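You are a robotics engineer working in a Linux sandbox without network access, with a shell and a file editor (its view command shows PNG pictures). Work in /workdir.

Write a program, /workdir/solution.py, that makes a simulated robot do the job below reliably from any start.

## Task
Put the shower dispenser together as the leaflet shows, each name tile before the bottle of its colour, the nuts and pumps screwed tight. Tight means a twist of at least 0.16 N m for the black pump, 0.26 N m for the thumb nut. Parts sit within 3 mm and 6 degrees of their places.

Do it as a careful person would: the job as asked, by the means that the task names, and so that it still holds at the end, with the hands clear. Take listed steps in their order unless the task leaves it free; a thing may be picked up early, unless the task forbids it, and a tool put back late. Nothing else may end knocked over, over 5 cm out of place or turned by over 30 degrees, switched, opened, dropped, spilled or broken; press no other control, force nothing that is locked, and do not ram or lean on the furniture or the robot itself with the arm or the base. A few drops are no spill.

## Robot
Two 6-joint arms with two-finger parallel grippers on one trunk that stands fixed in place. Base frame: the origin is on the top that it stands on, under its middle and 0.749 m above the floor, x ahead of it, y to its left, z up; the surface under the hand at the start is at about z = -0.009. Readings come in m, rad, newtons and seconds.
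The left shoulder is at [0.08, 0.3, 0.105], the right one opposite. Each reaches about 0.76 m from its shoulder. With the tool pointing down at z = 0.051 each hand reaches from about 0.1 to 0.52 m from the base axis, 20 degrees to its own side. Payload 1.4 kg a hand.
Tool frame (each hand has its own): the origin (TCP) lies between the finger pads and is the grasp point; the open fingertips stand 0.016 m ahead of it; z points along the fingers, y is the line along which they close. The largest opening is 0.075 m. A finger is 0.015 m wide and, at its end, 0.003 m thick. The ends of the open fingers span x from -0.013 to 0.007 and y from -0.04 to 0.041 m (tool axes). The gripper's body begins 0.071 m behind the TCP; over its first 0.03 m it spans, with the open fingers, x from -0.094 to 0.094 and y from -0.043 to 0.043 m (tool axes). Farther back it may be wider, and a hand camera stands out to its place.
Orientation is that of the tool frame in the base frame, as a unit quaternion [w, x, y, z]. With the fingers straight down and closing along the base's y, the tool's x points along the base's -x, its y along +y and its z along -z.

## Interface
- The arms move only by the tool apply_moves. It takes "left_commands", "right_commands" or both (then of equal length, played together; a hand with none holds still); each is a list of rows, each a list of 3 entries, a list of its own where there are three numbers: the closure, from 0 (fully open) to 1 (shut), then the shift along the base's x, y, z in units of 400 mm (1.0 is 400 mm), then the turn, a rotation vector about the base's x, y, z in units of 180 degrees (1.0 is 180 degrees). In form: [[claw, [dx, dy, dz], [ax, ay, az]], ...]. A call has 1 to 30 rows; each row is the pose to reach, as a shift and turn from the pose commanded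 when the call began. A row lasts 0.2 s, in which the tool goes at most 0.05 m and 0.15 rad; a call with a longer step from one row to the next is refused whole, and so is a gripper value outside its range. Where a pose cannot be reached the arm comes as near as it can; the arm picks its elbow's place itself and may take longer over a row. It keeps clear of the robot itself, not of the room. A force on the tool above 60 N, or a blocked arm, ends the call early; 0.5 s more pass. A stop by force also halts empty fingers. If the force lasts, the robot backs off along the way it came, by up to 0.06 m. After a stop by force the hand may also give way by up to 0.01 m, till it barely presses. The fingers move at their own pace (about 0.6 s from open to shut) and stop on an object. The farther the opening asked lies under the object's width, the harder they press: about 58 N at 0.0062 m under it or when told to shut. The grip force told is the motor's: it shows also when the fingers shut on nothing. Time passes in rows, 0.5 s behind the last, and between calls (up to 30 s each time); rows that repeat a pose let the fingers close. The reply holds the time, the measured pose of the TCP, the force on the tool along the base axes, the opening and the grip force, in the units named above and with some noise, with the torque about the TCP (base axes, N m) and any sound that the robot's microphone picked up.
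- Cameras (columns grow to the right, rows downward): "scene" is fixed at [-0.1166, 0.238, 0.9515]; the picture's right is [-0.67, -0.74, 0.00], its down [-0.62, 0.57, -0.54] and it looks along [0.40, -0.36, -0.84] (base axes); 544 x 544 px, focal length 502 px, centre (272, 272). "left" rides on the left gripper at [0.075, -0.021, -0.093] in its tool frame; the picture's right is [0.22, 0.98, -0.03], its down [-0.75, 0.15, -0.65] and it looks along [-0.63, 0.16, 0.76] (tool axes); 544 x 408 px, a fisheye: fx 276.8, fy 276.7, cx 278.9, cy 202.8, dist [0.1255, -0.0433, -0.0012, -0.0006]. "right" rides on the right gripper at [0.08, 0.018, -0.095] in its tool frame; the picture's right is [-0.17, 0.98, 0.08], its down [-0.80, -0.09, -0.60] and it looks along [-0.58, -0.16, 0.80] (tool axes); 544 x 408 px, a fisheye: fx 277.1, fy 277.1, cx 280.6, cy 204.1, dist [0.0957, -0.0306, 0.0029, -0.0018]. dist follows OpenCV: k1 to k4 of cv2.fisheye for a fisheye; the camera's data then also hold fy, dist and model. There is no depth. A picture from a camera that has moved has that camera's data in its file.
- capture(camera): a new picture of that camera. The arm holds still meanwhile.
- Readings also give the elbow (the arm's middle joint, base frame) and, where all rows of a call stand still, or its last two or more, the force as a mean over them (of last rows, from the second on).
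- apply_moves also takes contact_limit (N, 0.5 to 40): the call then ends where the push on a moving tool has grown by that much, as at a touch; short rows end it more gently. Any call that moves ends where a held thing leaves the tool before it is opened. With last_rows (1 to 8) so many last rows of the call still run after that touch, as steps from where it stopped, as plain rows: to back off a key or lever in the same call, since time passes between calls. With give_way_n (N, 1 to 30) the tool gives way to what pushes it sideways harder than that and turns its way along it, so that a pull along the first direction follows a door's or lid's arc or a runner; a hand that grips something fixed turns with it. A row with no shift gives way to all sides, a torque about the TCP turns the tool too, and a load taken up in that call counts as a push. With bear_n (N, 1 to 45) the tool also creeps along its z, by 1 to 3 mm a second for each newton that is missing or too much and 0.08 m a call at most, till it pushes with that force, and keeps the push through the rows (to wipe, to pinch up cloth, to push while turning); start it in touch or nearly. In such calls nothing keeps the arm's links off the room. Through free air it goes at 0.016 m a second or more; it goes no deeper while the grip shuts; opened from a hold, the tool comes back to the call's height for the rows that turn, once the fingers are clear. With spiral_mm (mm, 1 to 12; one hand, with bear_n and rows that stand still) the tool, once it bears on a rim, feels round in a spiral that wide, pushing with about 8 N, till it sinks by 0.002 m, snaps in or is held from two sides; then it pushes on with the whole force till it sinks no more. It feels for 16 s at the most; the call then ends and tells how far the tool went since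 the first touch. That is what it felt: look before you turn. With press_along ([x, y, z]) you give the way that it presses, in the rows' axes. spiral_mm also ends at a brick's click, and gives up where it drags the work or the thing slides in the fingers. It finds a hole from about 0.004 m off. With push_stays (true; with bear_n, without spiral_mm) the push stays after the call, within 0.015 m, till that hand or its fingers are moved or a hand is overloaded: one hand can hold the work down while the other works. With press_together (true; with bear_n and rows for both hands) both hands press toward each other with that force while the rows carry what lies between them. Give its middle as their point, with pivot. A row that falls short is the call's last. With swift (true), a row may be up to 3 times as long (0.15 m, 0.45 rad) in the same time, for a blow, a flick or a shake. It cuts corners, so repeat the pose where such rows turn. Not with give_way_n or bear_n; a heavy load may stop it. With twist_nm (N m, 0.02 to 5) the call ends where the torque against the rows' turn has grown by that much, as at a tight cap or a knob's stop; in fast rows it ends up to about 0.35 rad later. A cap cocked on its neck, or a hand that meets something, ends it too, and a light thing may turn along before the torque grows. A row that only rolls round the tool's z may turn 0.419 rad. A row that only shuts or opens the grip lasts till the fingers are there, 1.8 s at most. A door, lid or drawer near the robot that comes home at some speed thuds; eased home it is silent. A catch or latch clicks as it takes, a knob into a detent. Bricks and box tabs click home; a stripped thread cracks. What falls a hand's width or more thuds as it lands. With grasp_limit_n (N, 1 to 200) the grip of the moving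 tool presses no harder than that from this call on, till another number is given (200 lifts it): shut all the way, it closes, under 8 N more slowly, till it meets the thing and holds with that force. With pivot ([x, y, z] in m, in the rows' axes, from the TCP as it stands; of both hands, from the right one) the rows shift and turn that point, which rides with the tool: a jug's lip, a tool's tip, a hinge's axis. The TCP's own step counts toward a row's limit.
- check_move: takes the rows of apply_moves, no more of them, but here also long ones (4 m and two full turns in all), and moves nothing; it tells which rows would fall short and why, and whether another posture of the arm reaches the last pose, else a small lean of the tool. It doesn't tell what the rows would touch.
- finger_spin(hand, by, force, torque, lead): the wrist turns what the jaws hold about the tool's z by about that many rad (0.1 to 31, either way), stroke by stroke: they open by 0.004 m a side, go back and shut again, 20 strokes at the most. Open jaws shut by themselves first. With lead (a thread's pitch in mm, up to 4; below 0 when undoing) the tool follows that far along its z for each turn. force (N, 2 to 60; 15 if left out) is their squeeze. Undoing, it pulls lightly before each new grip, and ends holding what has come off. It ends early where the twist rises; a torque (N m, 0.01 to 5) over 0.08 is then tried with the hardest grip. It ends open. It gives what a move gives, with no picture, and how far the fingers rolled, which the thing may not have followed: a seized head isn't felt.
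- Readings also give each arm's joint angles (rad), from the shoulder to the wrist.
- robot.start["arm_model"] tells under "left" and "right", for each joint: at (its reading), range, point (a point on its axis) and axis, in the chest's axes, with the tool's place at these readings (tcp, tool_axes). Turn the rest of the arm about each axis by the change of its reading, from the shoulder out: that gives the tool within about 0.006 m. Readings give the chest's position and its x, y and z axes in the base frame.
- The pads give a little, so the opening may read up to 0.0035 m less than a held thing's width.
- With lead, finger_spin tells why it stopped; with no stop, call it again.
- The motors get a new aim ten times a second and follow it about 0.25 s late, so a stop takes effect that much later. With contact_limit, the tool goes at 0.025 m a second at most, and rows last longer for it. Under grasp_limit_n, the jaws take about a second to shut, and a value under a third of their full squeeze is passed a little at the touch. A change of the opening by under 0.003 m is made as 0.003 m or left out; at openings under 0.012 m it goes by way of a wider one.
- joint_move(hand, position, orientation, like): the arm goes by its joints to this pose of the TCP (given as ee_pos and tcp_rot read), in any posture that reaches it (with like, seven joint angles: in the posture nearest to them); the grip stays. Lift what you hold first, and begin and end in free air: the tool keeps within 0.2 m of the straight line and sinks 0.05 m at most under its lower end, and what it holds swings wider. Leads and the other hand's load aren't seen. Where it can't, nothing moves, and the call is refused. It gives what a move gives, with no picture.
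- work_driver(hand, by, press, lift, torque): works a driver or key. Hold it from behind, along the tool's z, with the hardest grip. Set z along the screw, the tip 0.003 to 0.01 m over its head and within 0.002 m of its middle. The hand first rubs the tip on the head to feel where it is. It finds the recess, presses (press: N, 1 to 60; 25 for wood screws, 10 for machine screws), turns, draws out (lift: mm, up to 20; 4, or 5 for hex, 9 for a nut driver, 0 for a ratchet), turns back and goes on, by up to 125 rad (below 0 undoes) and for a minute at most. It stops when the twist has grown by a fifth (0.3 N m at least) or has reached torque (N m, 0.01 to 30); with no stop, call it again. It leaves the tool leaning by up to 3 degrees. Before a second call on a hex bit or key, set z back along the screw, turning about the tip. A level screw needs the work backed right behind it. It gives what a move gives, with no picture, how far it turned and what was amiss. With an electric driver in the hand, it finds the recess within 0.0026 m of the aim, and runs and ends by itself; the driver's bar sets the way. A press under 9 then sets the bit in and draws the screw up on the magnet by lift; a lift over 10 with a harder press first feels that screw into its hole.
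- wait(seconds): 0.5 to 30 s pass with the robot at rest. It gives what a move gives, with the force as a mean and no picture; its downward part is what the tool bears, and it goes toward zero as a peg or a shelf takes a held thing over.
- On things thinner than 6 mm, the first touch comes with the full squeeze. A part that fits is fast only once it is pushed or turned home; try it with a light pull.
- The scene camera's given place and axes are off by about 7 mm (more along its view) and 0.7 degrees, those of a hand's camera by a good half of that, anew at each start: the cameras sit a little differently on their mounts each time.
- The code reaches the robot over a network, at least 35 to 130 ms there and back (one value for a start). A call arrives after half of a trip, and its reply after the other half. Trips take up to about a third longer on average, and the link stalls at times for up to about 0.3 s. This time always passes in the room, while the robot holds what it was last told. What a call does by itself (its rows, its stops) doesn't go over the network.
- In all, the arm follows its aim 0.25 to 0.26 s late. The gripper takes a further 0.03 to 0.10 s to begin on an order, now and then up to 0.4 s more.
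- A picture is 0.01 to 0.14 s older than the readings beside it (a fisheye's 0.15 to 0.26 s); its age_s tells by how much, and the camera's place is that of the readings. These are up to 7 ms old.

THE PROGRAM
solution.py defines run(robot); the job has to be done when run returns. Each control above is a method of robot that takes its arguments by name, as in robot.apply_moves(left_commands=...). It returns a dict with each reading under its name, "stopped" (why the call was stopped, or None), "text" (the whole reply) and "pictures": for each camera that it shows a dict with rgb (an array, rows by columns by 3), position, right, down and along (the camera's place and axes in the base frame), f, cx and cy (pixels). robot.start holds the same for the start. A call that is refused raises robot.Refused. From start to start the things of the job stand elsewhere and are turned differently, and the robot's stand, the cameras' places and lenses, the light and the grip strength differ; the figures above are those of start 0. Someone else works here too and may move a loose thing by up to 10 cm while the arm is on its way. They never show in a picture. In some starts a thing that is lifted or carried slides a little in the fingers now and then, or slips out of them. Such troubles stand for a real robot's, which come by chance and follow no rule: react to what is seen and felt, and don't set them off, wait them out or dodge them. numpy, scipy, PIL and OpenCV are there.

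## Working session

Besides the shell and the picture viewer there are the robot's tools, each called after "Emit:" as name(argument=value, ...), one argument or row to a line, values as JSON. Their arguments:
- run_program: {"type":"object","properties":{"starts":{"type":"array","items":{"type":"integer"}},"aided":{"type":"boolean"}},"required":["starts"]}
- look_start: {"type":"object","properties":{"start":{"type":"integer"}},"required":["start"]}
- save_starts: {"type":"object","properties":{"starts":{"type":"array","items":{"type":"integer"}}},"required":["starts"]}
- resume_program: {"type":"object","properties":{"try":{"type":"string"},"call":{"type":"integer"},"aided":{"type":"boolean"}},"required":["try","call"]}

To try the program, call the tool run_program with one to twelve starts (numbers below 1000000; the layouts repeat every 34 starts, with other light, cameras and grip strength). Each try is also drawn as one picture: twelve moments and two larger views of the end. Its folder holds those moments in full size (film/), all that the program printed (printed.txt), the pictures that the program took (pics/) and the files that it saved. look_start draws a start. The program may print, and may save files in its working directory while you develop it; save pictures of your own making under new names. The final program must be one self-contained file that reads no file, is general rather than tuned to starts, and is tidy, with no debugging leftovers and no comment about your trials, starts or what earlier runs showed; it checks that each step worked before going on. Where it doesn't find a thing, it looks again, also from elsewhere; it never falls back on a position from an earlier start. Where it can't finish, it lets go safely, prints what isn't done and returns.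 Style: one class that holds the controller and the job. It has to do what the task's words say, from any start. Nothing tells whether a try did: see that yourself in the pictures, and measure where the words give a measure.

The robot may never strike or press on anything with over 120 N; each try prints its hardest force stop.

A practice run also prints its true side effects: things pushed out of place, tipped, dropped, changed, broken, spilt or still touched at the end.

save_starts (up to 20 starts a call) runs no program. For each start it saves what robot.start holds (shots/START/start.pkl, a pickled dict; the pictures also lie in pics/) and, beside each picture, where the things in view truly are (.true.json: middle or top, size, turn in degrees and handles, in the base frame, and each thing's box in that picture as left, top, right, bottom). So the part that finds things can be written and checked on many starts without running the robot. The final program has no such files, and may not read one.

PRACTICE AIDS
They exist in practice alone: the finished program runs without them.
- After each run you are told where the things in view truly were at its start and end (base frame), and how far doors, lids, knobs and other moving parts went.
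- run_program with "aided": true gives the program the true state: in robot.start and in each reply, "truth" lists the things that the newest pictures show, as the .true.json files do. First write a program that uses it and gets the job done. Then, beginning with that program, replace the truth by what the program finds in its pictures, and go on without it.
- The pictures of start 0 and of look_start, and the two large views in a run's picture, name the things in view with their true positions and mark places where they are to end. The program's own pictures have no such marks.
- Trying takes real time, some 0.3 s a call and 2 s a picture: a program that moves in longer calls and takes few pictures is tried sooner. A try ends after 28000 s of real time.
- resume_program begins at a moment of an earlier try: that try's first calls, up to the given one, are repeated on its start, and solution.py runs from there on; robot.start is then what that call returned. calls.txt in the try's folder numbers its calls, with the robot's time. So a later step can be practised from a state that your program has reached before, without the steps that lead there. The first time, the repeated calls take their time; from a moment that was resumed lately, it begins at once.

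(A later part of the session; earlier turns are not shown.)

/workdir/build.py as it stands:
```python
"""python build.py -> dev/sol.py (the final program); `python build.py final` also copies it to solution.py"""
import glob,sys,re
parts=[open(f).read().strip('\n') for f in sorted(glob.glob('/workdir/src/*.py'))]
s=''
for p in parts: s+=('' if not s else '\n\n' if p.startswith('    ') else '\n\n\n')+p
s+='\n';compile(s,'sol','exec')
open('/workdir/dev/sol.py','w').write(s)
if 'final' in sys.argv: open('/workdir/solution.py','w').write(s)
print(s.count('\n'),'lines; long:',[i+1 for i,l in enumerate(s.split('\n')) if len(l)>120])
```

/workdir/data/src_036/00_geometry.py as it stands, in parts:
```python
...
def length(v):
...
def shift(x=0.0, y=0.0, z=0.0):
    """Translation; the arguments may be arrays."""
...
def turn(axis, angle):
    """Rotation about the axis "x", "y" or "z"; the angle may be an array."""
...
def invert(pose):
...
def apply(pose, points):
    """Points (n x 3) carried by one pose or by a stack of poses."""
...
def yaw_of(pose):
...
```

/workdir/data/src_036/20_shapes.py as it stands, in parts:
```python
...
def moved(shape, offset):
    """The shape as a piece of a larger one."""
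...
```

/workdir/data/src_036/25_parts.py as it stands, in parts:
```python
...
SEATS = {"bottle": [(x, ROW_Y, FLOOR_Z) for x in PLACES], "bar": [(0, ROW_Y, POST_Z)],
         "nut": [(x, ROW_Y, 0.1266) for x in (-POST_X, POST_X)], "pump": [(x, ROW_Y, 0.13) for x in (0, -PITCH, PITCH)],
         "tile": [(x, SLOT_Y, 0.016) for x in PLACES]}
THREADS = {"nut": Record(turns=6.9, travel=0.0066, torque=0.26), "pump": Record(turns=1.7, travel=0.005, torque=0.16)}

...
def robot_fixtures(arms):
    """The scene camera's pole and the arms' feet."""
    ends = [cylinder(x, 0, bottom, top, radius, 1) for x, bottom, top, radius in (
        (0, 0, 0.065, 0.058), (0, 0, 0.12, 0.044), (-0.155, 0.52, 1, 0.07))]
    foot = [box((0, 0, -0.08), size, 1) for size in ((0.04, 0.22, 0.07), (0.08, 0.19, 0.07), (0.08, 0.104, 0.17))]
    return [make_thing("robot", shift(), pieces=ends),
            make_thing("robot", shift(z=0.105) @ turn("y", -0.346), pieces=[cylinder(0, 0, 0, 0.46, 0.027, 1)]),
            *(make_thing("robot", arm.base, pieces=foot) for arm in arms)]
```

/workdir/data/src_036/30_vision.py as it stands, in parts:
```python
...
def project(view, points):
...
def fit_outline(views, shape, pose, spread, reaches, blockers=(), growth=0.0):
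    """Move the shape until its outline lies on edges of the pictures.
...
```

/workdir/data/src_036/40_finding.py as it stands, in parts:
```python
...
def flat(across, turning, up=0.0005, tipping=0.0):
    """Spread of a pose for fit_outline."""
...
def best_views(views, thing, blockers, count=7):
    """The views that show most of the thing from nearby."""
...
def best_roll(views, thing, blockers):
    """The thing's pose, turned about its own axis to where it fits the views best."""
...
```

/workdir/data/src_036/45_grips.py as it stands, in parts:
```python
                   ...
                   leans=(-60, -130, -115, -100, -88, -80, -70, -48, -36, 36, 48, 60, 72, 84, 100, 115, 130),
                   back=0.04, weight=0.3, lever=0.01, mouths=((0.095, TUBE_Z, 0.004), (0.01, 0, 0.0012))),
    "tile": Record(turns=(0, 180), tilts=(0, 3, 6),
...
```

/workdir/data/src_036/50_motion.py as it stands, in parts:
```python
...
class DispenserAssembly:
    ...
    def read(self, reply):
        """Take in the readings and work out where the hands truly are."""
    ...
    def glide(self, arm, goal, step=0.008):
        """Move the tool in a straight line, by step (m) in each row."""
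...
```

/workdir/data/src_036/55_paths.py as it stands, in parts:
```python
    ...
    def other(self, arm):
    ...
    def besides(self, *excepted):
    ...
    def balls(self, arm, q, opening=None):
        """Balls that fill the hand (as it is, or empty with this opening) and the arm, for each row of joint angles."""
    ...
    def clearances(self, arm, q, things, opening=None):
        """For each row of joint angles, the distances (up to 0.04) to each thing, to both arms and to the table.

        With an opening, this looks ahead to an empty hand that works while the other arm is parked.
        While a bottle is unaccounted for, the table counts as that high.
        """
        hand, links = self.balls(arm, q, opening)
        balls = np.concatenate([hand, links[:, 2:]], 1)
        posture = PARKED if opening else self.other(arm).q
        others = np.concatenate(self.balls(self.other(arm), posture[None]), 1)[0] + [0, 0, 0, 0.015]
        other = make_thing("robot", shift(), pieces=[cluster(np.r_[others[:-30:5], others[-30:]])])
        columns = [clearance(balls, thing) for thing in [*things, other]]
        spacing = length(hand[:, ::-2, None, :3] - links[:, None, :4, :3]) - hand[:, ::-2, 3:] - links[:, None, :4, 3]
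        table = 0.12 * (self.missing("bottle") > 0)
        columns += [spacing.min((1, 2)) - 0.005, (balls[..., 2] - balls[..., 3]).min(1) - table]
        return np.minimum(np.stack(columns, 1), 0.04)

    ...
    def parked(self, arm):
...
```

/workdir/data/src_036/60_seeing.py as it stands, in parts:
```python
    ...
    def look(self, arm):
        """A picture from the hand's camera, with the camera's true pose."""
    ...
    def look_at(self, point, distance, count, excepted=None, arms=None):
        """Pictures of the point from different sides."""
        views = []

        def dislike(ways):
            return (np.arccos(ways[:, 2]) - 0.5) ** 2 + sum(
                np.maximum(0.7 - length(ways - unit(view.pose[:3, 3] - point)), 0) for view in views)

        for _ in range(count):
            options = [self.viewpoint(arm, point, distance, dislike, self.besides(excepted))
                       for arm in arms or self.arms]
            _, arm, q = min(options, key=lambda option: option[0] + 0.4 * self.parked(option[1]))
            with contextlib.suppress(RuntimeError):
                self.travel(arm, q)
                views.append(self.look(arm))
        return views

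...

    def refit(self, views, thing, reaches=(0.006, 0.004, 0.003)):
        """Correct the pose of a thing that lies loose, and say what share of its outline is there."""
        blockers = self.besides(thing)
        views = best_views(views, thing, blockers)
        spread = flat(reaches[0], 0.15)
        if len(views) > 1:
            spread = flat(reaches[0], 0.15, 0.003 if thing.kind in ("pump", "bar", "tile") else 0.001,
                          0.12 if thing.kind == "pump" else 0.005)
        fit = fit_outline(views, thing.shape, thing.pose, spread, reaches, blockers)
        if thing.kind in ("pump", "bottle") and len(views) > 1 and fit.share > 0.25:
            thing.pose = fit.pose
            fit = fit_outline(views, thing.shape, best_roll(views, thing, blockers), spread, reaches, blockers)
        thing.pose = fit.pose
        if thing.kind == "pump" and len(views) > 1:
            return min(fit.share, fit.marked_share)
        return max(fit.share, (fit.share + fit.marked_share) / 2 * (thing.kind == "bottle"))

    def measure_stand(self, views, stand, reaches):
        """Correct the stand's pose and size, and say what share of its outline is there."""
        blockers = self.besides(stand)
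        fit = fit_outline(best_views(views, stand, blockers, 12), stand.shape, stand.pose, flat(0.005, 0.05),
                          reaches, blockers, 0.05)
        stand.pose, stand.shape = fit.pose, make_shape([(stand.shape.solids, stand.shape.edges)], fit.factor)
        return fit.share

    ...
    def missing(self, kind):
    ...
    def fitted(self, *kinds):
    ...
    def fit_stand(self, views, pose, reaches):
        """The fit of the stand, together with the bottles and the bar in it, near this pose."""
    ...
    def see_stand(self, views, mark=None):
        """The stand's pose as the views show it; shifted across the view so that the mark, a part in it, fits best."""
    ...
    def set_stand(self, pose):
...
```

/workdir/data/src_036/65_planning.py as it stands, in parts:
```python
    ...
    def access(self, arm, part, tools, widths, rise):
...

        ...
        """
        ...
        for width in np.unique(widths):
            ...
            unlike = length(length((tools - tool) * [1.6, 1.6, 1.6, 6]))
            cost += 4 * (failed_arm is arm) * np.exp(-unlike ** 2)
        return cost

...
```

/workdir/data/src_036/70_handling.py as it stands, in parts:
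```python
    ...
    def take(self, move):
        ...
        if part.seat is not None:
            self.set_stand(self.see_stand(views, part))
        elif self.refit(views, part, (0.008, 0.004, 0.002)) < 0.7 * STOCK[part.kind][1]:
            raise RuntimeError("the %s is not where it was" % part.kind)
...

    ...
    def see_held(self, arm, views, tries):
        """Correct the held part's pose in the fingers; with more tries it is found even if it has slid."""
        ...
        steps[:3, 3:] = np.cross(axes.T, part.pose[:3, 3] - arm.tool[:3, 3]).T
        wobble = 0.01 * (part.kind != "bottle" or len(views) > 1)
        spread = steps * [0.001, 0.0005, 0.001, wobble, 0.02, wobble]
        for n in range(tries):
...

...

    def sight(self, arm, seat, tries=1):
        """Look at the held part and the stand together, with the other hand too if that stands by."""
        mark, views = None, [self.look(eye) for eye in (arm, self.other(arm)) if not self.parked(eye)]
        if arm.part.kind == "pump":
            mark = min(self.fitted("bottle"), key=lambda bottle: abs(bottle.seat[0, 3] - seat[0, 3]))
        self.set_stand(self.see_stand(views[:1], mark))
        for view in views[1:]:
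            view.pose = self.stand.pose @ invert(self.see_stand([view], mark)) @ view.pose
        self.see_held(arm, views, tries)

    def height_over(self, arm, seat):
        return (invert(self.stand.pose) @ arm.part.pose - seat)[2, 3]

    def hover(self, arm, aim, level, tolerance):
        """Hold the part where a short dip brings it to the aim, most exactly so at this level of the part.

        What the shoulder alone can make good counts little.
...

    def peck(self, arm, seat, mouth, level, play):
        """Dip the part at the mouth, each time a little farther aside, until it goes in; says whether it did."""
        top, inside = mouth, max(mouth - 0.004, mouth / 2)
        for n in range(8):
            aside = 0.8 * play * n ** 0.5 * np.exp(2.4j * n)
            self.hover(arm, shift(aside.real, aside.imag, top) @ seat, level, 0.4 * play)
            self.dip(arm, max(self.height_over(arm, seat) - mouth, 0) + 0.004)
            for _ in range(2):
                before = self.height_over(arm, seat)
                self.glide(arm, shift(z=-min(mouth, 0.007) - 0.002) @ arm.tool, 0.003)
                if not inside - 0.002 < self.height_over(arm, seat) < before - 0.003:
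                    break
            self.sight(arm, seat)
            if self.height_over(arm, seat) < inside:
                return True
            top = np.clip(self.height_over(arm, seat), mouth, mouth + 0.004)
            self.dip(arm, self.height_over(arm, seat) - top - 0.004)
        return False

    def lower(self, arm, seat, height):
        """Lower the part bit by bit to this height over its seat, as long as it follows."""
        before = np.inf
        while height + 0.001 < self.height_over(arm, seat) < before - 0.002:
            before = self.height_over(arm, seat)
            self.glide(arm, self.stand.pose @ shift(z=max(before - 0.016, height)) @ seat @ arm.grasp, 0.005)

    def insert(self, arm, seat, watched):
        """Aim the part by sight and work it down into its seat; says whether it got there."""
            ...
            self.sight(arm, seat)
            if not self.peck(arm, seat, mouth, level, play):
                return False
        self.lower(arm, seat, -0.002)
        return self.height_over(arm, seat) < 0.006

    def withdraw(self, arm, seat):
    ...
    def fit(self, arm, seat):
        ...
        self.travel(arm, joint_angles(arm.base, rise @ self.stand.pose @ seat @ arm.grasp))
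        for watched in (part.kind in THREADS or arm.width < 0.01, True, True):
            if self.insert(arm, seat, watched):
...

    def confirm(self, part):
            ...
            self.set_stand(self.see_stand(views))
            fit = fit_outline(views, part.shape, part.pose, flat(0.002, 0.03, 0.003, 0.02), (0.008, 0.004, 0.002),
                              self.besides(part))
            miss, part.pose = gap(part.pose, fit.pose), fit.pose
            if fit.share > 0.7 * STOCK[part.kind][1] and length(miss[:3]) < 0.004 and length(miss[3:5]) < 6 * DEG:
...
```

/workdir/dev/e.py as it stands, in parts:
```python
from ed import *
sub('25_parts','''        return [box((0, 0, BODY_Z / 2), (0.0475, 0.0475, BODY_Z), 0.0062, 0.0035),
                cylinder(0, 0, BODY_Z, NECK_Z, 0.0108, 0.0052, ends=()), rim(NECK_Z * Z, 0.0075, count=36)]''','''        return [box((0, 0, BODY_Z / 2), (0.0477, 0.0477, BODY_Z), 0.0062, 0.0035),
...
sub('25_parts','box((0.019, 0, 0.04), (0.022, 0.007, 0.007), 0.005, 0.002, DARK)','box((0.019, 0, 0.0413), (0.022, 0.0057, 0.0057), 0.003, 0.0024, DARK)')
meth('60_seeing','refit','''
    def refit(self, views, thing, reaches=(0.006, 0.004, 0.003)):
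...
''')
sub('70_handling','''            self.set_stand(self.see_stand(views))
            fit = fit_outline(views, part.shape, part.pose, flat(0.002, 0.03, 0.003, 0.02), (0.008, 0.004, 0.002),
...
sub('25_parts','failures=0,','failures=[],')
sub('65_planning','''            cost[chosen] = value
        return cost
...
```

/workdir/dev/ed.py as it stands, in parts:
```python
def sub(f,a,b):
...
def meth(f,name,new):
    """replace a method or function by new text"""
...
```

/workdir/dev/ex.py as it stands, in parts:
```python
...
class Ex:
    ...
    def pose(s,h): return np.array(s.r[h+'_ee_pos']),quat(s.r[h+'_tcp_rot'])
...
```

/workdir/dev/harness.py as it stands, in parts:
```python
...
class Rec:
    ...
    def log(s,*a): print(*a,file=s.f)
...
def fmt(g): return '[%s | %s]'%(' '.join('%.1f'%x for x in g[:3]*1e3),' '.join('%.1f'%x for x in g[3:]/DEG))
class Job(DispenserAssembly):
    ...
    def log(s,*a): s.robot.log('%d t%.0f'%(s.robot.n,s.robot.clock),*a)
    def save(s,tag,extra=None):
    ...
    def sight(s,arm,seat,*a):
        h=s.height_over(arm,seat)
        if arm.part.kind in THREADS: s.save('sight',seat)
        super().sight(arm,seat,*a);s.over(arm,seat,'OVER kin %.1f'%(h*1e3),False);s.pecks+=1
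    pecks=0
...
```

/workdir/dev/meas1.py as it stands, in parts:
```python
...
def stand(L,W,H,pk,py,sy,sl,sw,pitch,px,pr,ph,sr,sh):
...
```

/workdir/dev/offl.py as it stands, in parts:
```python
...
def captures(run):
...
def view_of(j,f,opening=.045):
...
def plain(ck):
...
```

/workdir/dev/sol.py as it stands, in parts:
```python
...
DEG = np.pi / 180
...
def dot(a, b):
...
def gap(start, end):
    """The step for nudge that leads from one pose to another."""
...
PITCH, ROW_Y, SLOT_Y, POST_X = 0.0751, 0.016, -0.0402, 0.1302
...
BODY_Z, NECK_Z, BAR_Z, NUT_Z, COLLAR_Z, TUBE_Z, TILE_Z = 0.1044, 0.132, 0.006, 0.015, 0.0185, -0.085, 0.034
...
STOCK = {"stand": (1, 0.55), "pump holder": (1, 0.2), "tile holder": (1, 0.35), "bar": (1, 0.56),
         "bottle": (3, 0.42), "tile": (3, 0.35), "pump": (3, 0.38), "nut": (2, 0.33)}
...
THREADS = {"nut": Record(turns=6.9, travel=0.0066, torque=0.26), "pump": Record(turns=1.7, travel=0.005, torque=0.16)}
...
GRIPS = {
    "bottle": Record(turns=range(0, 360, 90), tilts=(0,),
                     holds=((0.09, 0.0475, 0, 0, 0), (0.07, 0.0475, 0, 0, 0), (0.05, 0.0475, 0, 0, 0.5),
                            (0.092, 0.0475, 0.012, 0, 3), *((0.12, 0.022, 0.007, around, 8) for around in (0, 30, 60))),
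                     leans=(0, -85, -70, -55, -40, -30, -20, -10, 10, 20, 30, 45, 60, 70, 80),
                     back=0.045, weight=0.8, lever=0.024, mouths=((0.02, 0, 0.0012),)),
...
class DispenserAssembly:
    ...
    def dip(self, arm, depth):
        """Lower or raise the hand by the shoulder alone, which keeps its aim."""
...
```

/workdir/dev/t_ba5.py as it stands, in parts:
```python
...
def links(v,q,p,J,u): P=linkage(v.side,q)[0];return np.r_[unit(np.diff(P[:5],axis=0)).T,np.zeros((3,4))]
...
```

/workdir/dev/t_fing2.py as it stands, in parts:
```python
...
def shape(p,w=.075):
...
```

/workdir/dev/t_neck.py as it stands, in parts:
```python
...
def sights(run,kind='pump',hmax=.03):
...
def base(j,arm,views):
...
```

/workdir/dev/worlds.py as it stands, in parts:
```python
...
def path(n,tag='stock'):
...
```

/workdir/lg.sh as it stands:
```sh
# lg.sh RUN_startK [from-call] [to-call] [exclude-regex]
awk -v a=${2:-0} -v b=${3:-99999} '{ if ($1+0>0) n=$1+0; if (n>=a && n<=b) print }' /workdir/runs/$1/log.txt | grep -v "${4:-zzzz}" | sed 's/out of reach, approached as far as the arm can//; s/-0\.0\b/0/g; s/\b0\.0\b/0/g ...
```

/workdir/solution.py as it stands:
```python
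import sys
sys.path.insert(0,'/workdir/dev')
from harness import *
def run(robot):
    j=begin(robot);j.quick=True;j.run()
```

```bash
cd /workdir/dev && cat > /tmp/e1.py <<'EOF'
import sys;sys.path.insert(0,'/workdir/dev')
from t_neck import *
import t_neck
def base2(j,arm,views):
    f=lambda v:j.see_stand([v])
    j.set_stand(f(views[0]))
    for v in views[1:]: v.pose=j.stand.pose@invert(f(v))@v.pose
    j.see_held(arm,views,1)
def nk(j,views,mark,up): j.set_stand(fit_outline(views,mark.shape,mark.pose,flat(.001,0,up),(.002,.001),j.besides(mark)).pose@invert(mark.seat))
def comp_iso(j,arm,seat,views,mark): base(j,arm,views);nk(j,views,mark,.001)
def stand_iso(j,arm,seat,views,mark): base2(j,arm,views);nk(j,views,mark,.001)
def stand_flat(j,arm,seat,views,mark): base2(j,arm,views);nk(j,views,mark,.0003)
R=[];M=(old,joint,comp_iso,stand_iso,stand_flat)
for run in ['035_start3','035_start16','035_start1']:
    for j,n,arm,seat,views in sights(run):
        h=j.height_over(arm,seat)/j.scale
        if h>.0135: continue
        mark=min(j.fitted('bottle'),key=lambda b:abs(b.seat[0,3]-seat[0,3]));st=(j.stand.pose,arm.grasp,arm.part.pose,[v.pose for v in views]);row=[]
        for f in M:
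            j.set_stand(st[0]);arm.grasp,arm.part.pose=st[1:3]
            for v,p in zip(views,st[3]): v.pose=p
            f(j,arm,seat,views,mark);g=gap(seat,invert(j.stand.pose)@arm.part.pose);row.append(g[:3]*1e3)
        R.append((h<.006,row));print(run[4:],n,len(views),'IN ' if h<.006 else 'out',' '.join('(%4.1f %4.1f %4.1f)'%tuple(r) for r in row))
I=np.array([r[0] for r in R]);D=length(np.array([r[1] for r in R])[...,:2])
for k,f in enumerate(M): print(f.__name__,'in rms %.2f'%np.sqrt((D[I,k]**2).mean()),'out<1.2: %d/%d'%((D[~I,k]<1.2).sum(),(~I).sum()),'AUC %.2f'%(D[I,k][:,None]<D[~I,k]).mean())
EOF
time python /tmp/e1.py | tail -42
```

```text
start16 508 2 out ( 1.8  0.8  9.7) ( 2.4 -0.0  9.2) ( 2.4 -0.0  9.2) ( 2.3  0.2  9.4) ( 2.3  0.2  9.4)
start16 522 2 out ( 1.1  3.1 10.7) ( 1.8  2.1 10.2) ( 1.8  2.1 10.2) ( 1.6  2.3 10.4) ( 1.6  2.3 10.4)
start16 536 2 out ( 0.5 -0.1 10.1) ( 1.0 -0.7  9.7) ( 1.0 -0.7  9.7) ( 0.9 -0.4 10.0) ( 0.9 -0.4 10.0)
start16 568 2 out (-0.1  2.7 10.1) ( 1.0  1.3 10.0) ( 1.0  1.3 10.0) ( 0.5  2.2 10.0) ( 0.5  2.2 10.0)
start16 575 2 IN  ( 0.8  0.4  1.3) ( 1.0  0.4  1.2) ( 1.0  0.4  1.2) ( 0.9  0.5  1.2) ( 0.9  0.5  1.2)
start16 741 2 IN  (-0.5 -0.6  1.0) (-0.4 -0.3  1.1) (-0.4 -0.4  1.0) (-0.5 -0.6  0.9) (-0.5 -0.6  0.9)
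start16 916 2 out (-1.6 -1.0  9.3) (-1.6 -1.2  9.1) (-1.6 -1.2  9.1) (-1.7 -1.2  8.9) (-1.7 -1.2  8.9)
start16 930 2 out (-1.6  1.3  9.7) (-1.5  1.2  9.5) (-1.5  1.2  9.5) (-1.8  1.6  9.6) (-1.8  1.6  9.6)
start16 944 2 out ( 1.7 -0.5  8.8) ( 1.7 -0.8  8.7) ( 1.6 -0.8  8.7) ( 1.2  0.0  9.1) ( 1.2  0.0  9.0)
start16 958 2 out ( 1.6  0.7  8.7) ( 1.9  0.1  8.5) ( 1.9  0.0  8.5) ( 1.1  1.3  9.0) ( 1.2  1.3  9.0)
start16 972 2 out (-1.0  0.2  9.7) (-0.9 -0.2  9.2) (-0.8 -0.3  9.1) (-0.7 -0.5  9.1) (-0.8 -0.4  9.2)
start16 986 2 out (-0.2 -0.1  9.2) (-0.4  0.2  9.1) (-0.4  0.2  9.2) (-0.3 -0.2  8.7) (-0.3 -0.2  8.7)
start16 1000 2 out (-0.6  0.2  8.4) (-0.1 -0.8  8.2) (-0.1 -0.8  8.2) (-0.1 -0.9  8.3) (-0.1 -0.8  8.4)
start16 1014 2 out (-1.7 -3.0  8.7) (-1.2 -3.8  8.6) (-1.1 -3.9  8.5) (-1.0 -4.1  8.4) (-1.2 -3.8  8.5)
start16 1054 2 out (-1.1 -1.9  8.3) (-1.2 -1.8  8.9) (-1.2 -1.8  8.8) (-1.2 -1.8  8.7) (-1.2 -1.8  8.8)
start16 1068 2 out (-1.6 -0.5  8.5) (-1.5 -0.6  9.0) (-1.5 -0.7  8.9) (-1.4 -0.8  8.9) (-1.4 -0.8  8.9)
start16 1081 2 out ( 1.0 -1.9  8.2) ( 1.2 -2.3  8.6) ( 1.2 -2.4  8.5) ( 1.2 -2.3  8.6) ( 1.2 -2.2  8.6)
start16 1095 2 out ( 2.1  3.2  9.6) ( 2.2  2.9  9.4) ( 2.2  2.8  9.3) ( 2.1  3.1  9.6) ( 2.1  3.1  9.7)
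start16 1109 2 out (-2.4 -0.2  8.7) (-2.3 -0.5  8.5) (-2.3 -0.6  8.4) (-2.3 -0.4  8.7) (-2.3 -0.4  8.7)
start16 1123 2 out ( 1.9  0.4  8.3) ( 1.9  0.3  7.9) ( 1.9  0.2  7.8) ( 2.0  0.2  7.9) ( 2.0  0.3  8.0)
start16 1137 2 out (-1.6  0.7  8.9) (-1.5  0.6  8.7) (-1.5  0.5  8.6) (-1.5  0.5  8.7) (-1.5  0.6  8.8)
start16 1152 2 out (-2.0 -1.3  9.0) (-2.0 -1.4  8.8) (-2.0 -1.4  8.8) (-2.0 -1.4  8.9) (-2.0 -1.3  9.0)
start16 1189 2 out (-3.3 -0.5  9.5) (-3.2 -0.7  9.3) (-3.2 -0.7  9.3) (-3.1 -0.6  9.3) (-3.1 -0.6  9.3)
start16 1201 2 IN  (-0.7  1.4  1.0) (-0.6  0.6  1.3) (-0.6  1.3  0.1) (-0.5  1.3  0.2) (-0.4  0.6  1.4)
start1 677 2 IN  ( 0.3  0.3  0.8) ( 0.3  0.2  0.6) ( 0.3  0.2  0.6) ( 0.4  0.2  0.7) ( 0.4  0.2  0.7)
start1 826 2 IN  (-0.9 -0.7  3.2) (-0.9 -0.5  3.1) (-0.9 -0.6  3.0) (-0.9 -0.4  2.9) (-0.9 -0.4  3.0)
start1 992 2 out (-0.9  1.1 10.2) (-0.8  1.0 10.2) (-0.8  1.0 10.2) (-1.2  1.4 10.4) (-1.2  1.4 10.4)
start1 998 2 out (-1.8  2.7 10.7) (-1.8  2.6 10.7) (-1.8  2.6 10.7) (-2.0  2.8 10.8) (-2.0  2.8 10.8)
start1 1006 2 out (-0.3  0.1 10.3) (-0.5 -0.0  9.8) (-0.5 -0.0  9.8) (-0.9  0.0 10.0) (-0.9  0.0 10.0)
start1 1012 2 out ( 1.7  2.8 10.3) ( 1.7  2.7 10.2) ( 1.7  2.7 10.2) ( 1.4  2.9 10.4) ( 1.4  2.9 10.4)
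start1 1019 2 out (-3.3  1.4 11.0) (-3.3  1.2 10.5) (-3.3  1.2 10.5) (-3.7  1.5 10.7) (-3.7  1.5 10.7)
start1 1027 2 out ( 1.4  0.8 10.6) ( 1.3  0.8 10.4) ( 1.3  0.8 10.4) ( 1.0  0.9 10.5) ( 1.0  0.9 10.5)
start1 1034 2 out ( 0.5  4.2 10.1) ( 0.4  4.0  9.9) ( 0.4  4.0  9.9) ( 0.0  4.3 10.2) ( 0.0  4.3 10.2)
start1 1048 2 out (-2.5 -1.3 10.1) (-2.5 -1.4 10.1) (-2.5 -1.5 10.1) (-2.7 -1.3 10.1) (-2.7 -1.3 10.1)
start1 1081 2 out (-1.7  0.2  9.4) (-1.6  0.2  9.4) (-1.6  0.2  9.4) (-1.8  0.1  9.3) (-1.8  0.1  9.3)
start1 1090 2 out (-2.3  2.6 10.6) (-2.3  2.5 10.5) (-2.3  2.5 10.5) (-2.6  2.7 10.5) (-2.6  2.7 10.5)
start1 1097 2 IN  (-2.1 -0.5  1.8) (-2.1 -0.5  1.8) (-2.1 -0.5  1.8) (-2.6 -0.2  1.6) (-2.6 -0.2  1.6)
old in rms 1.28 out<1.2: 6/37 AUC 0.83
joint in rms 1.15 out<1.2: 5/37 AUC 0.86
comp_iso in rms 1.23 out<1.2: 5/37 AUC 0.84
stand_iso in rms 1.32 out<1.2: 6/37 AUC 0.82
stand_flat in rms 1.24 out<1.2: 6/37 AUC 0.84
real	0m17.845s
user	0m17.550s
sys	0m0.228s
```

```bash
cd /workdir/dev && cat > /tmp/e2.py <<'EOF'
import sys;sys.path.insert(0,'/workdir/dev')
from ed import *
meth('60_seeing','refit','''
    def refit(self, views, thing, reaches=(0.006, 0.004, 0.003)):
        """Correct the pose of a thing that lies loose, and say what share of its outline is there.

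        A single view changes the pose only a little, unless it shows clearly that the thing has moved.
        """
        blockers = self.besides(thing)
        views = best_views(views, thing, blockers)
        if len(views) > 1:
            spread = flat(reaches[0], 0.15, 0.003 if thing.kind in ("pump", "bar", "tile") else 0.001,
                          0.12 if thing.kind == "pump" else 0.005)
            fit = fit_outline(views, thing.shape, thing.pose, spread, reaches, blockers)
            if thing.kind in ("pump", "bottle") and fit.share > 0.25:
                thing.pose = fit.pose
                fit = fit_outline(views, thing.shape, best_roll(views, thing, blockers), spread, reaches, blockers)
        else:
            near, far = (fit_outline(views, thing.shape, thing.pose, spread, reaches, blockers)
                         for spread in (flat(0.002, 0.003), flat(reaches[0], 0.15)))
            fit = far if far.share > near.share + 0.1 else near
        thing.pose = fit.pose
        if thing.kind == "pump" and len(views) > 1:
            return min(fit.share, fit.marked_share)
        return max(fit.share, (fit.share + fit.marked_share) / 2 * (thing.kind == "bottle"))
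''')
meth('60_seeing','see_stand','''
    def see_stand(self, views, alone=True):
        """The stand's pose as the views show it; in the end by its outline alone, since the parts in it have play."""
        fit = self.fit_stand(views, self.stand.pose, (0.006, 0.003, 0.002, 0.001))
        if fit.count > 80 and fit.share < 0.2:
            raise RuntimeError("the stand is not where it was")
        return fit_outline(views, self.stand.shape, fit.pose, alone * flat(0.0007, 0.003, 0), (0.002, 0.001),
                           self.besides(self.stand)).pose

    def see_seated(self, views, part, up):
        """The pose of a part in the stand, within the play that it has there."""
        return fit_outline(views, part.shape, part.pose, flat(0.001, 0, up), (0.002, 0.001), self.besides(part)).pose
''')
sub('70_handling','''            self.set_stand(self.see_stand(views, part))
''','''            self.set_stand(self.see_stand(views, False))
            part.pose = self.see_seated(views, part, 0.001)
''')
meth('70_handling','sight','''
    def sight(self, arm, seat, tries=1):
        """Look at the held part and the stand together, with the other hand too if that stands by.

        For a pump, the stand counts as being where its bottle is.
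        """
        on_bottle = arm.part.kind == "pump"
        views = [self.look(eye) for eye in (arm, self.other(arm)) if not self.parked(eye)]
        self.set_stand(self.see_stand(views[:1], not on_bottle))
        for view in views[1:]:
            view.pose = self.stand.pose @ invert(self.see_stand([view], not on_bottle)) @ view.pose
        self.see_held(arm, views, tries)
        if on_bottle:
            bottle = min(self.fitted("bottle"), key=lambda bottle: abs(bottle.seat[0, 3] - seat[0, 3]))
            self.set_stand(self.see_seated(views, bottle, 0.0003) @ invert(bottle.seat))
''')
sub('70_handling','''        wobble = 0.01 * (part.kind != "bottle" or len(views) > 1)
''','''        wobble = {"bottle": 0.01 * (len(views) > 1), "tile": 0.03}.get(part.kind, 0.01)
''')
meth('70_handling','peck','''
    def peck(self, arm, seat, mouth, level, play):
        """Dip the part at the mouth, each time a little farther aside, until it goes in; says whether it did."""
        inside = max(mouth - 0.004, mouth / 2)
        for n in range(8):
            aside = 0.55 * play * n ** 0.5 * np.exp(2.4j * n)
            self.sight(arm, seat)
            self.hover(arm, shift(aside.real, aside.imag, mouth) @ seat, level, 0.4 * play)
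            self.dip(arm, max(self.height_over(arm, seat) - mouth, 0) + 0.004)
            if self.height_over(arm, seat) > mouth - 0.001:
                self.dip(arm, 0.006)
            for _ in range(2):
                before = self.height_over(arm, seat)
                if before > inside - 0.002:
                    self.glide(arm, shift(z=-min(mouth, 0.007) - 0.002) @ arm.tool, 0.003)
                if self.height_over(arm, seat) > before - 0.003:
                    break
            if self.height_over(arm, seat) < inside + 0.002:
                self.sight(arm, seat)
                if self.height_over(arm, seat) < inside:
                    return True
            top = max(self.height_over(arm, seat), mouth)
            self.glide(arm, self.stand.pose @ shift(z=top + 0.009) @ seat @ arm.grasp, 0.005)
        return False
''')
sub('70_handling','''            self.sight(arm, seat)
            if not self.peck''','''            if not self.peck''')
sub('70_handling','''        return self.height_over(arm, seat) < 0.006
''','''        return self.height_over(arm, seat) < 0.005 and length(gap(self.stand.pose @ seat, arm.part.pose)[:2]) < 0.005
''')
sub('70_handling','''(part.kind in THREADS or arm.width < 0.01, True, True)''','''(part.kind not in ("bottle", "bar"), True, True)''')
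sub('70_handling','''            fit = fit_outline(views, part.shape, part.pose, flat(0.002, 0.03, 0.003, 0.02), (0.008, 0.004, 0.002),
                              self.besides(part))
''','''            fit = max((fit_outline(views, part.shape, shift(z=height) @ part.pose, flat(0.002, 0.03, 0.003, 0.02),
                                   (0.008, 0.004, 0.002), self.besides(part))
                       for height in (0, GRIPS[part.kind].mouths[-1][0])), key=lambda fit: fit.share)
''')
sub('55_paths','''        spacing = length(hand[:, ::-2, None, :3] - links[:, None, :4, :3]) - hand[:, ::-2, 3:] - links[:, None, :4, 3]
        table = 0.12 * (self.missing("bottle") > 0)
        columns += [spacing.min((1, 2)) - 0.005, (balls[..., 2] - balls[..., 3]).min(1) - table]
''','''        offsets, upper_arm = hand[..., :3] - links[:, :1, :3], links[:, 3:4, :3] - links[:, :1, :3]
        offsets -= np.clip(dot(offsets, upper_arm) / dot(upper_arm, upper_arm), 0, 1)[..., None] * upper_arm
        table = 0.12 * (self.missing("bottle") > 0)
        columns += [(length(offsets) - hand[..., 3]).min(1) - 0.045, (balls[..., 2] - balls[..., 3]).min(1) - table]
''')
sub('25_parts','((0.04, 0.22, 0.07), (0.08, 0.19, 0.07), (0.08, 0.104, 0.17))','((0.048, 0.228, 0.08), (0.088, 0.2, 0.08), (0.088, 0.11, 0.18))')
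sub('65_planning','cost += 4 * (failed_arm is arm)','cost += 3 * len(part.failures) * (failed_arm is arm)')
EOF
python /tmp/e2.py && cd .. && python build.py && ./lg.sh 035_start16 1560 1600 "settle" | tail -30; ls runs/035_start16/ck_1[45]*
```

```text
1855 lines; long: []
1563 t2925 refit1 tile 0.50 [-0.1 0.6 0.2 | 0 0 -0.4] true off 2 tilt 0/0
1567 t2932 width 42.4 of 43.2
1571 t2945 stand1 0.53 n150 [0.7 -1.7 0.4 | 0.4 0.1 0] z 0.7
1571 t2945 held 0.65 [-1.1 0 0.5 | 0 -0.1 0]
1571 t2945 OVER kin 22.8 [-3.9 -2.8 22.1 | -0.3 -0.1 0.2] teal tile (-4 -2) foot 40 yaw 0 tilt 1
1574 t2948 stand1 0.49 n132 [1.2 1.1 0.6 | 0 -0.2 0.2] z 1.3
1574 t2948 held 0.62 [-0.7 0 0.8 | -0.1 -0.1 0.1]
1574 t2948 OVER kin 18.7 [3.5 -0.5 17.1 | 0 -0.9 -0.2] teal tile (3 1) foot 36 yaw -1 tilt 1
1583 t2961 stand1 0.53 n113 [-0.9 -0.6 -0.7 | -0.2 0.1 -0.2] z 0.7
1583 t2961 held 0.58 [-0.2 0 1.0 | 0 0.7 -0.1]
1583 t2961 OVER kin 6.7 [2.8 4.7 6.2 | 1.5 0.8 0.2] teal tile (3 5) foot 26 yaw 0 tilt 1
1583 t2961 PECK tile mouth 11.3 1 True
1590 t2971 stand2 0.68 n251 [-0.2 2.1 0.1 | 0 -0.1 0.3] z 0.8
1590 t2971 SEATED teal tile (3 5) foot 26 yaw 0 tilt 0 want foot 15
1591 t2977 END cpu 167 {}
runs/035_start16/ck_1439_take.pkl
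runs/035_start16/ck_1559_take.pkl
runs/035_start16/ck_1591_end.pkl
```

```bash
cd /workdir/dev && cat > t_conf.py <<'EOF'
from offl import *
import re
# competition of seated vs raised hypotheses at each SEATED line of a run, with the state of the next checkpoint
for run in sys.argv[1:]:
    C=captures(run);cks=sorted(glob.glob('/workdir/runs/%s/ck_*'%run))
    for l in open('/workdir/runs/%s/log.txt'%run):
        if 'SEATED' not in l: continue
        n=int(l.split()[0]);kind=[k for k in('bottle','bar','nut','pump','tile') if k in l]
        if not kind: continue
        kind=kind[0]
        nxt=[c for c in cks if int(c.split('ck_')[1][:4])>=n and ('take' in c or 'end' in c)]
        if not nxt: continue
        j,_,_=plain(nxt[0][len('/workdir/runs/'):])
        cs=[c for c in C if c<=n][-2:];views=[view_of(j,C[c]) for c in cs]
        if not j.fitted(kind): continue
        try: j.set_stand(j.see_stand(views))
        except RuntimeError: continue
        part=min(j.fitted(kind),key=lambda p:sum(length(project(v,apply(p.pose,p.shape.high*Z))[0]-v.centre) for v in views))
        out=[]
        for h in(0,GRIPS[kind].mouths[-1][0]):
            f=fit_outline(views,part.shape,shift(z=h)@part.pose,flat(0.002,0.03,0.003,0.02),(0.008,0.004,0.002),j.besides(part));out.append('%.2f n%d %s'%(f.share,f.count,fmt(gap(part.pose,f.pose))))
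        print(run[4:],n,kind,*out,l.split('foot')[1].split()[0],l.split()[-1])
EOF
python t_conf.py 035_start16 035_start3 | grep -v "pump\|bottle"
```

```text
start16 279 bar 0.77 n209 [-0.6 -0.4 -0.3 | 0.3 -0.2 0.0] 0.77 n210 [-0.6 -0.4 -0.1 | 0.2 0.5 0.0] 107 107
start16 330 nut 0.74 n94 [-0.2 0.0 1.1 | 0.1 0.6 -0.4] 0.74 n94 [-0.1 0.1 1.0 | 0.2 0.6 -0.2] 119 119
start16 386 nut 0.66 n100 [0.5 -0.0 0.5 | -0.3 0.4 0.5] 0.66 n100 [0.5 -0.0 0.5 | -0.2 0.4 0.5] 119 119
start16 1439 tile 0.61 n110 [0.6 1.8 -4.3 | 0.4 1.5 0.9] 0.60 n110 [0.7 1.9 -3.9 | 0.9 1.3 0.8] 15 15
start16 1559 tile 0.62 n113 [1.1 0.1 -2.1 | 0.9 0.6 -0.3] 0.45 n159 [1.3 -0.2 8.1 | -0.1 2.6 0.1] 15 15
start16 1590 tile 0.40 n100 [1.2 1.4 -1.6 | -0.7 0.3 3.1] 0.41 n106 [3.4 0.1 3.4 | 1.1 0.6 3.1] 26 15
start3 272 bar 0.80 n167 [-1.1 -0.2 -0.4 | 0.0 -1.1 -0.1] 0.57 n172 [-1.1 -1.5 5.6 | -2.2 1.0 -0.1] 119 119
start3 349 nut 0.47 n93 [0.2 0.4 -1.1 | 0.2 0.2 -0.3] 0.48 n93 [0.2 0.4 -0.9 | 0.3 0.2 -0.3] 131 133
start3 402 nut 0.81 n96 [0.2 -0.2 -1.5 | 0.2 -0.1 -0.0] 0.80 n96 [0.1 -0.2 -1.4 | 0.1 0.0 0.1] 131 133
start3 1041 tile 0.78 n97 [0.6 0.8 -1.2 | 0.7 -0.3 0.5] 0.78 n98 [0.6 0.8 -1.1 | 0.7 -0.4 0.5] 17 17
start3 1110 tile 0.69 n100 [0.6 -0.3 0.0 | 0.2 -1.0 0.2] 0.50 n135 [0.5 -0.3 9.7 | 1.0 0.1 0.5] 17 17
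start3 1267 tile 0.81 n101 [0.9 -1.7 -1.7 | -0.5 -1.0 0.2] 0.80 n102 [1.0 -1.7 -1.6 | -0.1 -1.2 0.3] 17 17
```

```bash
cd /workdir/dev && python - <<'EOF'
s=open('t_conf.py').read()
s=s.replace("""        for h in(0,GRIPS[kind].mouths[-1][0]):
            f=fit_outline(views,part.shape,shift(z=h)@part.pose,flat(0.002,0.03,0.003,0.02),(0.008,0.004,0.002),j.besides(part));out""","""        ring=.004*np.exp(2j*np.pi*np.arange(6)/6)
        for S in([shift()],shift(ring.real,ring.imag,GRIPS[kind].mouths[-1][0])):
            f=max((fit_outline(views,part.shape,s@part.pose,flat(0.002,0.03,0.003,0.02),(0.004,0.003,0.002),j.besides(part)) for s in S),key=lambda f:f.share);out""")
open('t_conf.py','w').write(s)
EOF
python t_conf.py 035_start16 035_start3 035_start1
```

```text
start16 163 bottle 0.85 n150 [-0.5 -0.1 0.2 | -0.0 0.2 -1.1] 0.47 n153 [1.1 -1.0 8.9 | 0.2 -0.5 -1.7] 7 8
start16 195 bottle 0.83 n177 [0.1 -0.8 0.2 | -0.3 -0.0 0.5] 0.32 n192 [-0.5 0.3 14.3 | 2.2 1.0 1.4] 7 8
start16 227 bottle 0.68 n164 [-0.7 -0.6 -0.6 | -0.0 0.5 0.5] 0.36 n180 [-1.4 0.6 17.1 | 0.6 0.5 0.1] 7 8
start16 279 bar 0.77 n209 [-0.6 -0.4 -0.4 | 0.4 -0.3 0.0] 0.66 n208 [-0.3 -0.4 2.0 | -0.9 0.3 0.1] 107 107
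start16 330 nut 0.73 n96 [-0.1 0.0 1.0 | 0.1 0.5 -0.3] 0.74 n94 [-0.2 0.1 1.1 | 0.2 0.8 -0.3] 119 119
start16 386 nut 0.67 n100 [0.5 -0.0 0.5 | -0.3 0.4 0.5] 0.67 n100 [0.5 -0.1 0.5 | -0.4 0.3 0.6] 119 119
start16 585 pump 0.55 n117 [0.9 0.4 5.4 | 0.2 -0.1 6.5] 0.57 n117 [0.9 0.4 5.4 | 0.2 0.3 -2.2] 44 42
start16 687 pump 0.71 n115 [0.6 -0.7 0.3 | 0.2 0.1 -0.2] 0.71 n115 [0.5 -0.7 0.4 | 0.2 0.2 -0.0] 38 38
start16 751 pump 0.60 n114 [0.6 -0.9 5.0 | -0.5 1.2 -5.1] 0.59 n114 [0.7 -0.8 5.1 | -0.4 1.0 -4.8] 44 42
start16 861 pump 0.51 n118 [1.0 1.7 -2.5 | -0.0 -0.4 0.7] 0.50 n118 [0.8 1.8 4.2 | -0.7 -0.9 2.2] 38 38
start16 1211 pump 0.55 n116 [-0.8 -0.2 5.4 | 0.0 -0.3 1.3] 0.67 n117 [-1.0 -0.2 5.7 | -0.1 0.2 -8.7] 44 42
start16 1374 pump 0.44 n119 [0.1 0.8 0.0 | 1.0 0.2 0.9] 0.43 n119 [-0.2 0.6 1.1 | 1.6 0.1 2.6] 38 38
start16 1439 tile 0.61 n110 [0.8 2.0 -4.4 | 0.6 1.1 0.9] 0.57 n110 [0.6 1.5 -3.3 | 0.7 1.4 0.7] 15 15
start16 1559 tile 0.64 n113 [1.2 0.2 -2.0 | 1.0 0.5 -0.4] 0.45 n168 [-1.2 -2.3 12.0 | 0.9 -3.9 -1.0] 15 15
start16 1590 tile 0.38 n98 [1.1 0.8 -2.4 | -1.5 0.4 3.5] 0.76 n146 [6.7 -2.1 10.4 | 0.4 -0.5 0.8] 26 15
start3 171 bottle 0.65 n153 [-1.8 1.5 0.1 | 0.6 0.9 -1.1] 0.61 n151 [-2.0 1.6 2.8 | 0.6 0.7 -1.9] 8 8
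start3 198 bottle 0.75 n168 [-0.2 -0.5 0.2 | -0.0 0.2 0.1] 0.35 n202 [1.0 4.0 21.9 | 4.0 -0.2 0.0] 8 8
start3 225 bottle 0.84 n166 [0.7 -0.5 -0.3 | -0.1 -0.1 0.5] 0.83 n166 [0.4 -0.3 -0.1 | -0.1 0.1 1.0] 8 8
start3 272 bar 0.80 n167 [-1.1 -0.2 -0.4 | 0.0 -1.0 -0.1] 0.40 n174 [-2.7 0.1 8.7 | -2.0 -1.2 -0.8] 119 119
start3 349 nut 0.49 n93 [0.3 0.3 -1.0 | 0.3 0.0 -0.2] 0.48 n93 [0.2 0.4 -0.9 | 0.4 0.2 -0.3] 131 133
start3 402 nut 0.80 n96 [0.1 -0.2 -1.5 | 0.1 0.0 -0.0] 0.81 n96 [0.2 -0.2 -1.5 | 0.0 -0.2 0.2] 131 133
start3 484 pump 0.37 n108 [-1.0 -0.3 0.7 | 0.9 -0.3 1.1] 0.55 n102 [0.1 0.2 8.0 | -0.3 0.8 -0.4] 49 47
start3 595 pump 0.71 n101 [-0.4 -0.1 0.5 | -0.2 -0.0 -0.2] 0.71 n101 [-0.5 -0.1 0.8 | -0.2 0.1 -0.3] 42 42
start3 644 pump 0.47 n111 [-0.5 0.2 6.1 | -0.3 0.0 -1.6] 0.47 n109 [-0.7 0.1 6.4 | -0.4 0.2 -1.0] 49 47
start3 748 pump 0.74 n118 [-0.9 0.0 -0.1 | -0.1 -0.3 -0.2] 0.74 n118 [-0.9 0.0 -0.0 | -0.1 -0.2 -0.2] 42 42
start3 865 pump 0.22 n110 [1.2 1.7 -5.2 | -0.8 0.7 -0.6] 0.32 n110 [6.3 -0.9 13.4 | 0.7 -2.1 -3.3] 49 47
start3 985 pump 0.62 n107 [0.2 -0.9 0.5 | -0.3 -0.1 -1.4] 0.62 n107 [0.2 -1.0 0.7 | -0.4 0.0 -1.8] 42 42
start3 1041 tile 0.79 n98 [0.7 0.9 -1.2 | 0.8 -0.5 0.5] 0.78 n99 [0.6 1.2 -1.0 | 1.3 -0.4 0.6] 17 17
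start3 1110 tile 0.69 n100 [0.6 -0.2 0.0 | 0.2 -0.9 0.2] 0.52 n138 [0.5 -0.3 9.9 | 1.1 -0.1 0.6] 17 17
start3 1267 tile 0.81 n101 [0.9 -1.6 -1.6 | -0.5 -1.0 0.3] 0.51 n118 [0.9 -2.3 7.0 | -1.1 -4.5 -0.8] 17 17
start1 171 bottle 0.79 n189 [0.7 -0.5 0.1 | -0.1 -0.2 -0.2] 0.39 n217 [0.7 -1.0 16.5 | -0.3 -0.3 -0.9] 8 8
start1 202 bottle 0.74 n139 [0.2 -0.0 -0.4 | 0.4 0.1 0.8] 0.47 n158 [1.0 -0.5 15.4 | -0.2 -0.3 -0.1] 8 8
start1 237 bottle 0.73 n83 [0.2 -0.1 -0.0 | -0.3 0.1 -0.1] 0.52 n94 [-1.4 -1.2 16.8 | -1.6 2.0 -0.7] 8 8
start1 289 bar 0.73 n223 [-0.2 -0.5 -0.5 | -0.3 0.6 -0.5] 0.31 n237 [-5.7 0.6 13.9 | -0.2 1.1 -0.8] 115 115
start1 349 nut 0.45 n98 [0.3 0.3 1.3 | -0.6 1.0 1.5] 0.47 n98 [0.2 0.4 1.2 | -0.6 1.1 1.5] 128 128
start1 687 pump 0.48 n118 [0.6 -0.3 4.7 | -0.2 0.2 0.4] 0.48 n118 [0.6 -0.4 4.9 | -0.3 0.2 0.6] 46 45
start1 772 pump 0.61 n105 [1.0 0.5 -0.1 | 0.1 -0.3 0.1] 0.61 n105 [0.8 0.5 0.5 | 0.1 -0.6 0.6] 41 40
start1 837 pump 0.46 n108 [-0.2 -1.1 4.9 | 0.5 0.8 0.9] 0.46 n108 [-0.2 -1.1 5.0 | 0.5 0.7 1.3] 46 45
start1 937 pump 0.64 n118 [-0.5 -0.5 0.5 | 0.4 -1.0 -0.1] 0.63 n118 [-0.4 -0.4 0.8 | 0.4 -1.0 0.3] 41 40
start1 1108 pump 0.48 n115 [0.2 0.4 4.2 | 0.5 -0.6 -0.5] 0.48 n115 [0.2 0.3 4.4 | 0.3 -0.6 -0.6] 46 45
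start1 1189 pump 0.64 n117 [0.1 0.7 0.5 | 0.0 -0.4 -0.4] 0.64 n117 [0.1 0.6 0.7 | 0.0 -0.4 -0.3] 41 40
start1 1254 tile 0.71 n114 [0.6 -0.9 -0.7 | -0.2 -0.6 -0.5] 0.51 n146 [0.0 0.4 9.9 | -0.5 -6.0 -0.1] 16 16
start1 1290 tile 0.66 n102 [1.3 -0.3 -1.8 | -0.3 -0.8 -0.3] 0.63 n104 [1.0 -0.2 -1.7 | -0.0 -0.5 -0.2] 16 16
start1 1342 tile 0.69 n104 [2.2 -1.6 -4.9 | 0.5 -0.6 0.4] 0.44 n110 [-2.9 3.4 7.8 | -0.5 -2.1 0.1] 16 16
```

```bash
cd /workdir/dev && cat > /tmp/e3.py <<'EOF'
import sys;sys.path.insert(0,'/workdir/dev')
from ed import *
meth('70_handling','confirm','''
    def fit_at_seat(self, views, part):
        """The best fit of a part that should be in its seat but may have stuck beside the mouth."""
        stuck = turn("z", np.arange(6))[:, :3, 0] * 0.004 + GRIPS[part.kind].mouths[-1][0] * Z
        fits = [fit_outline(views, part.shape, shift(*offset) @ part.pose, flat(0.002, 0.03, up, 0.02),
                            (0.004, 0.003, 0.002), self.besides(part))
                for offsets, up in (([0 * Z], 0.0005), (stuck, 0.003)) for offset in offsets]
        return max(fits, key=lambda fit: fit.share + 0.05 * (fit is fits[0]))

    def confirm(self, part):
        """Check that the part sits in its seat; if it doesn't, it counts as loose again."""
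        views, place = [], invert(self.stand.pose) @ part.pose
        for _ in range(2):
            top = apply(self.stand.pose @ part.seat, part.shape.high * Z)[0]
            views += self.look_at(top, 0.13 + part.shape.radius, 2, part)
            self.set_stand(self.see_stand(views))
            fit = self.fit_at_seat(views, part)
            miss, part.pose = gap(part.pose, fit.pose), fit.pose
            if fit.share > 0.7 * STOCK[part.kind][1] and length(miss[:3]) < 0.004 and length(miss[3:5]) < 6 * DEG:
                if part.kind == "pump":
                    nozzle = yaw_of(invert(self.stand.pose) @ best_roll(views, part, self.besides(part)))
                    part.seat = shift(*part.seat[:3, 3]) @ turn("z", nozzle)
                return self.set_stand(self.stand.pose)
        part.seat = None
        raise RuntimeError("the %s does not sit in its place" % part.kind)
'''.replace("views, place = [], invert(self.stand.pose) @ part.pose","views = []"))
sub('25_parts','(x, ROW_Y, 0.13) for x in (0, -PITCH, PITCH)],','(x, ROW_Y, 0.1315) for x in (0, -PITCH, PITCH)],')
sub('25_parts','''         "nut": [(x, ROW_Y, 0.1266) for x in (-POST_X, POST_X)], "pump"''','''         "nut": [(x, ROW_Y, 0.1266) for x in (-POST_X, POST_X)],
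         "pump"''')
sub('25_parts','travel=0.005,','travel=0.0065,')
sub('45_grips','((0.095, TUBE_Z, 0.004), (0.01, 0, 0.0012))','((0.0935, TUBE_Z, 0.004), (0.0085, 0, 0.0012))')
sub('/workdir/dev/harness.py',"        if arm.part.kind in THREADS: s.save('sight',seat)\n","")
EOF
python /tmp/e3.py && cd .. && python build.py && cat dev/t_plan.py && cd dev && time python t_plan.py 4 33 1 16
```

```text
1863 lines; long: []
from worlds import *
def why(j,part,seat):
    G,W,L=grips_of(part,j.scale)
    return ''.join(' %s %s%s'%(nm,pose[:2,3].round(2),[round(float((j.access(a,part,pose@G,W,rise)+L).min()),0) for a in j.arms]) for nm,pose,rise in(('take',part.pose,LIFT),('fit',j.stand.pose@seat,rise_of(part,j.scale))))
if __name__=='__main__':
  for n in map(int,sys.argv[1:]):
    j,T=world(n);o='%2d'%n;t0=time.time();W=''
    for k in SEATS:
        o+=' |'+k[:3]
        for it in range(8):
            if not j.choices(k): break
            m=min((j.plan(p,s) for p,s in j.choices(k)),key=lambda m:m.cost)
            o+=' %s%.0f%s'%(m.arm.name[0],m.cost,'*'*(m.spot is not None))
            if m.cost>25: W+='\n     '+k+why(j,m.part,[s for p,s in j.choices(k) if p is m.part][0])
            if m.spot is None or np.isinf(m.cost):
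                o+='/%.0f'%(np.arccos(min(1,m.seat[2,2]))/DEG)*int(m.seat[2,2]<.9999)+'f'*int(m.width<.01);m.part.seat=upright(m.seat);j.set_stand(j.stand.pose)
                if k in THREADS: s=j.plan_stroke(m.part);o+='(%.0f)'%s.cost
            else: m.part.pose=m.spot
    print(o,'%.0fs'%(time.time()-t0),W,flush=True)
 4 |bot l2 l2 l5 |bar l7 |nut l4(6) l4(6) |pum r4(5) l4(6) l17* l5(11) |til l3 l3 l9/3 13s 
33 |bot l2 l2 l10* r2 |bar l7 |nut r3(6) l5(6) |pum r4(6) l8(6) r9* r4(5) |til l3 l3 l7* l2 21s 
 1 |bot r2 l2 r3 |bar l6 |nut r3(6) r25* l3(6) |pum r10* r4(6) r15* r4(6) r18* r4(7) |til l3 l3 l6 41s 
16 |bot l2 l2 l2 |bar l9 |nut l4(6) l6(6) |pum l4(7) r12* r4(6) r18* r4(17) |til l3 l4 l4 21s 
real	1m36.911s
user	1m34.909s
sys	0m1.956s
```

```bash
cd /workdir
cat solution.py; rm -f STOP; df -h /workdir | tail -1; du -sh runs
```

```text
import sys
sys.path.insert(0,'/workdir/dev')
from harness import *
def run(robot):
    j=begin(robot);j.quick=True;j.run()
/dev/vda        252G  6.3G   75G   8% /
4.6G	runs
```

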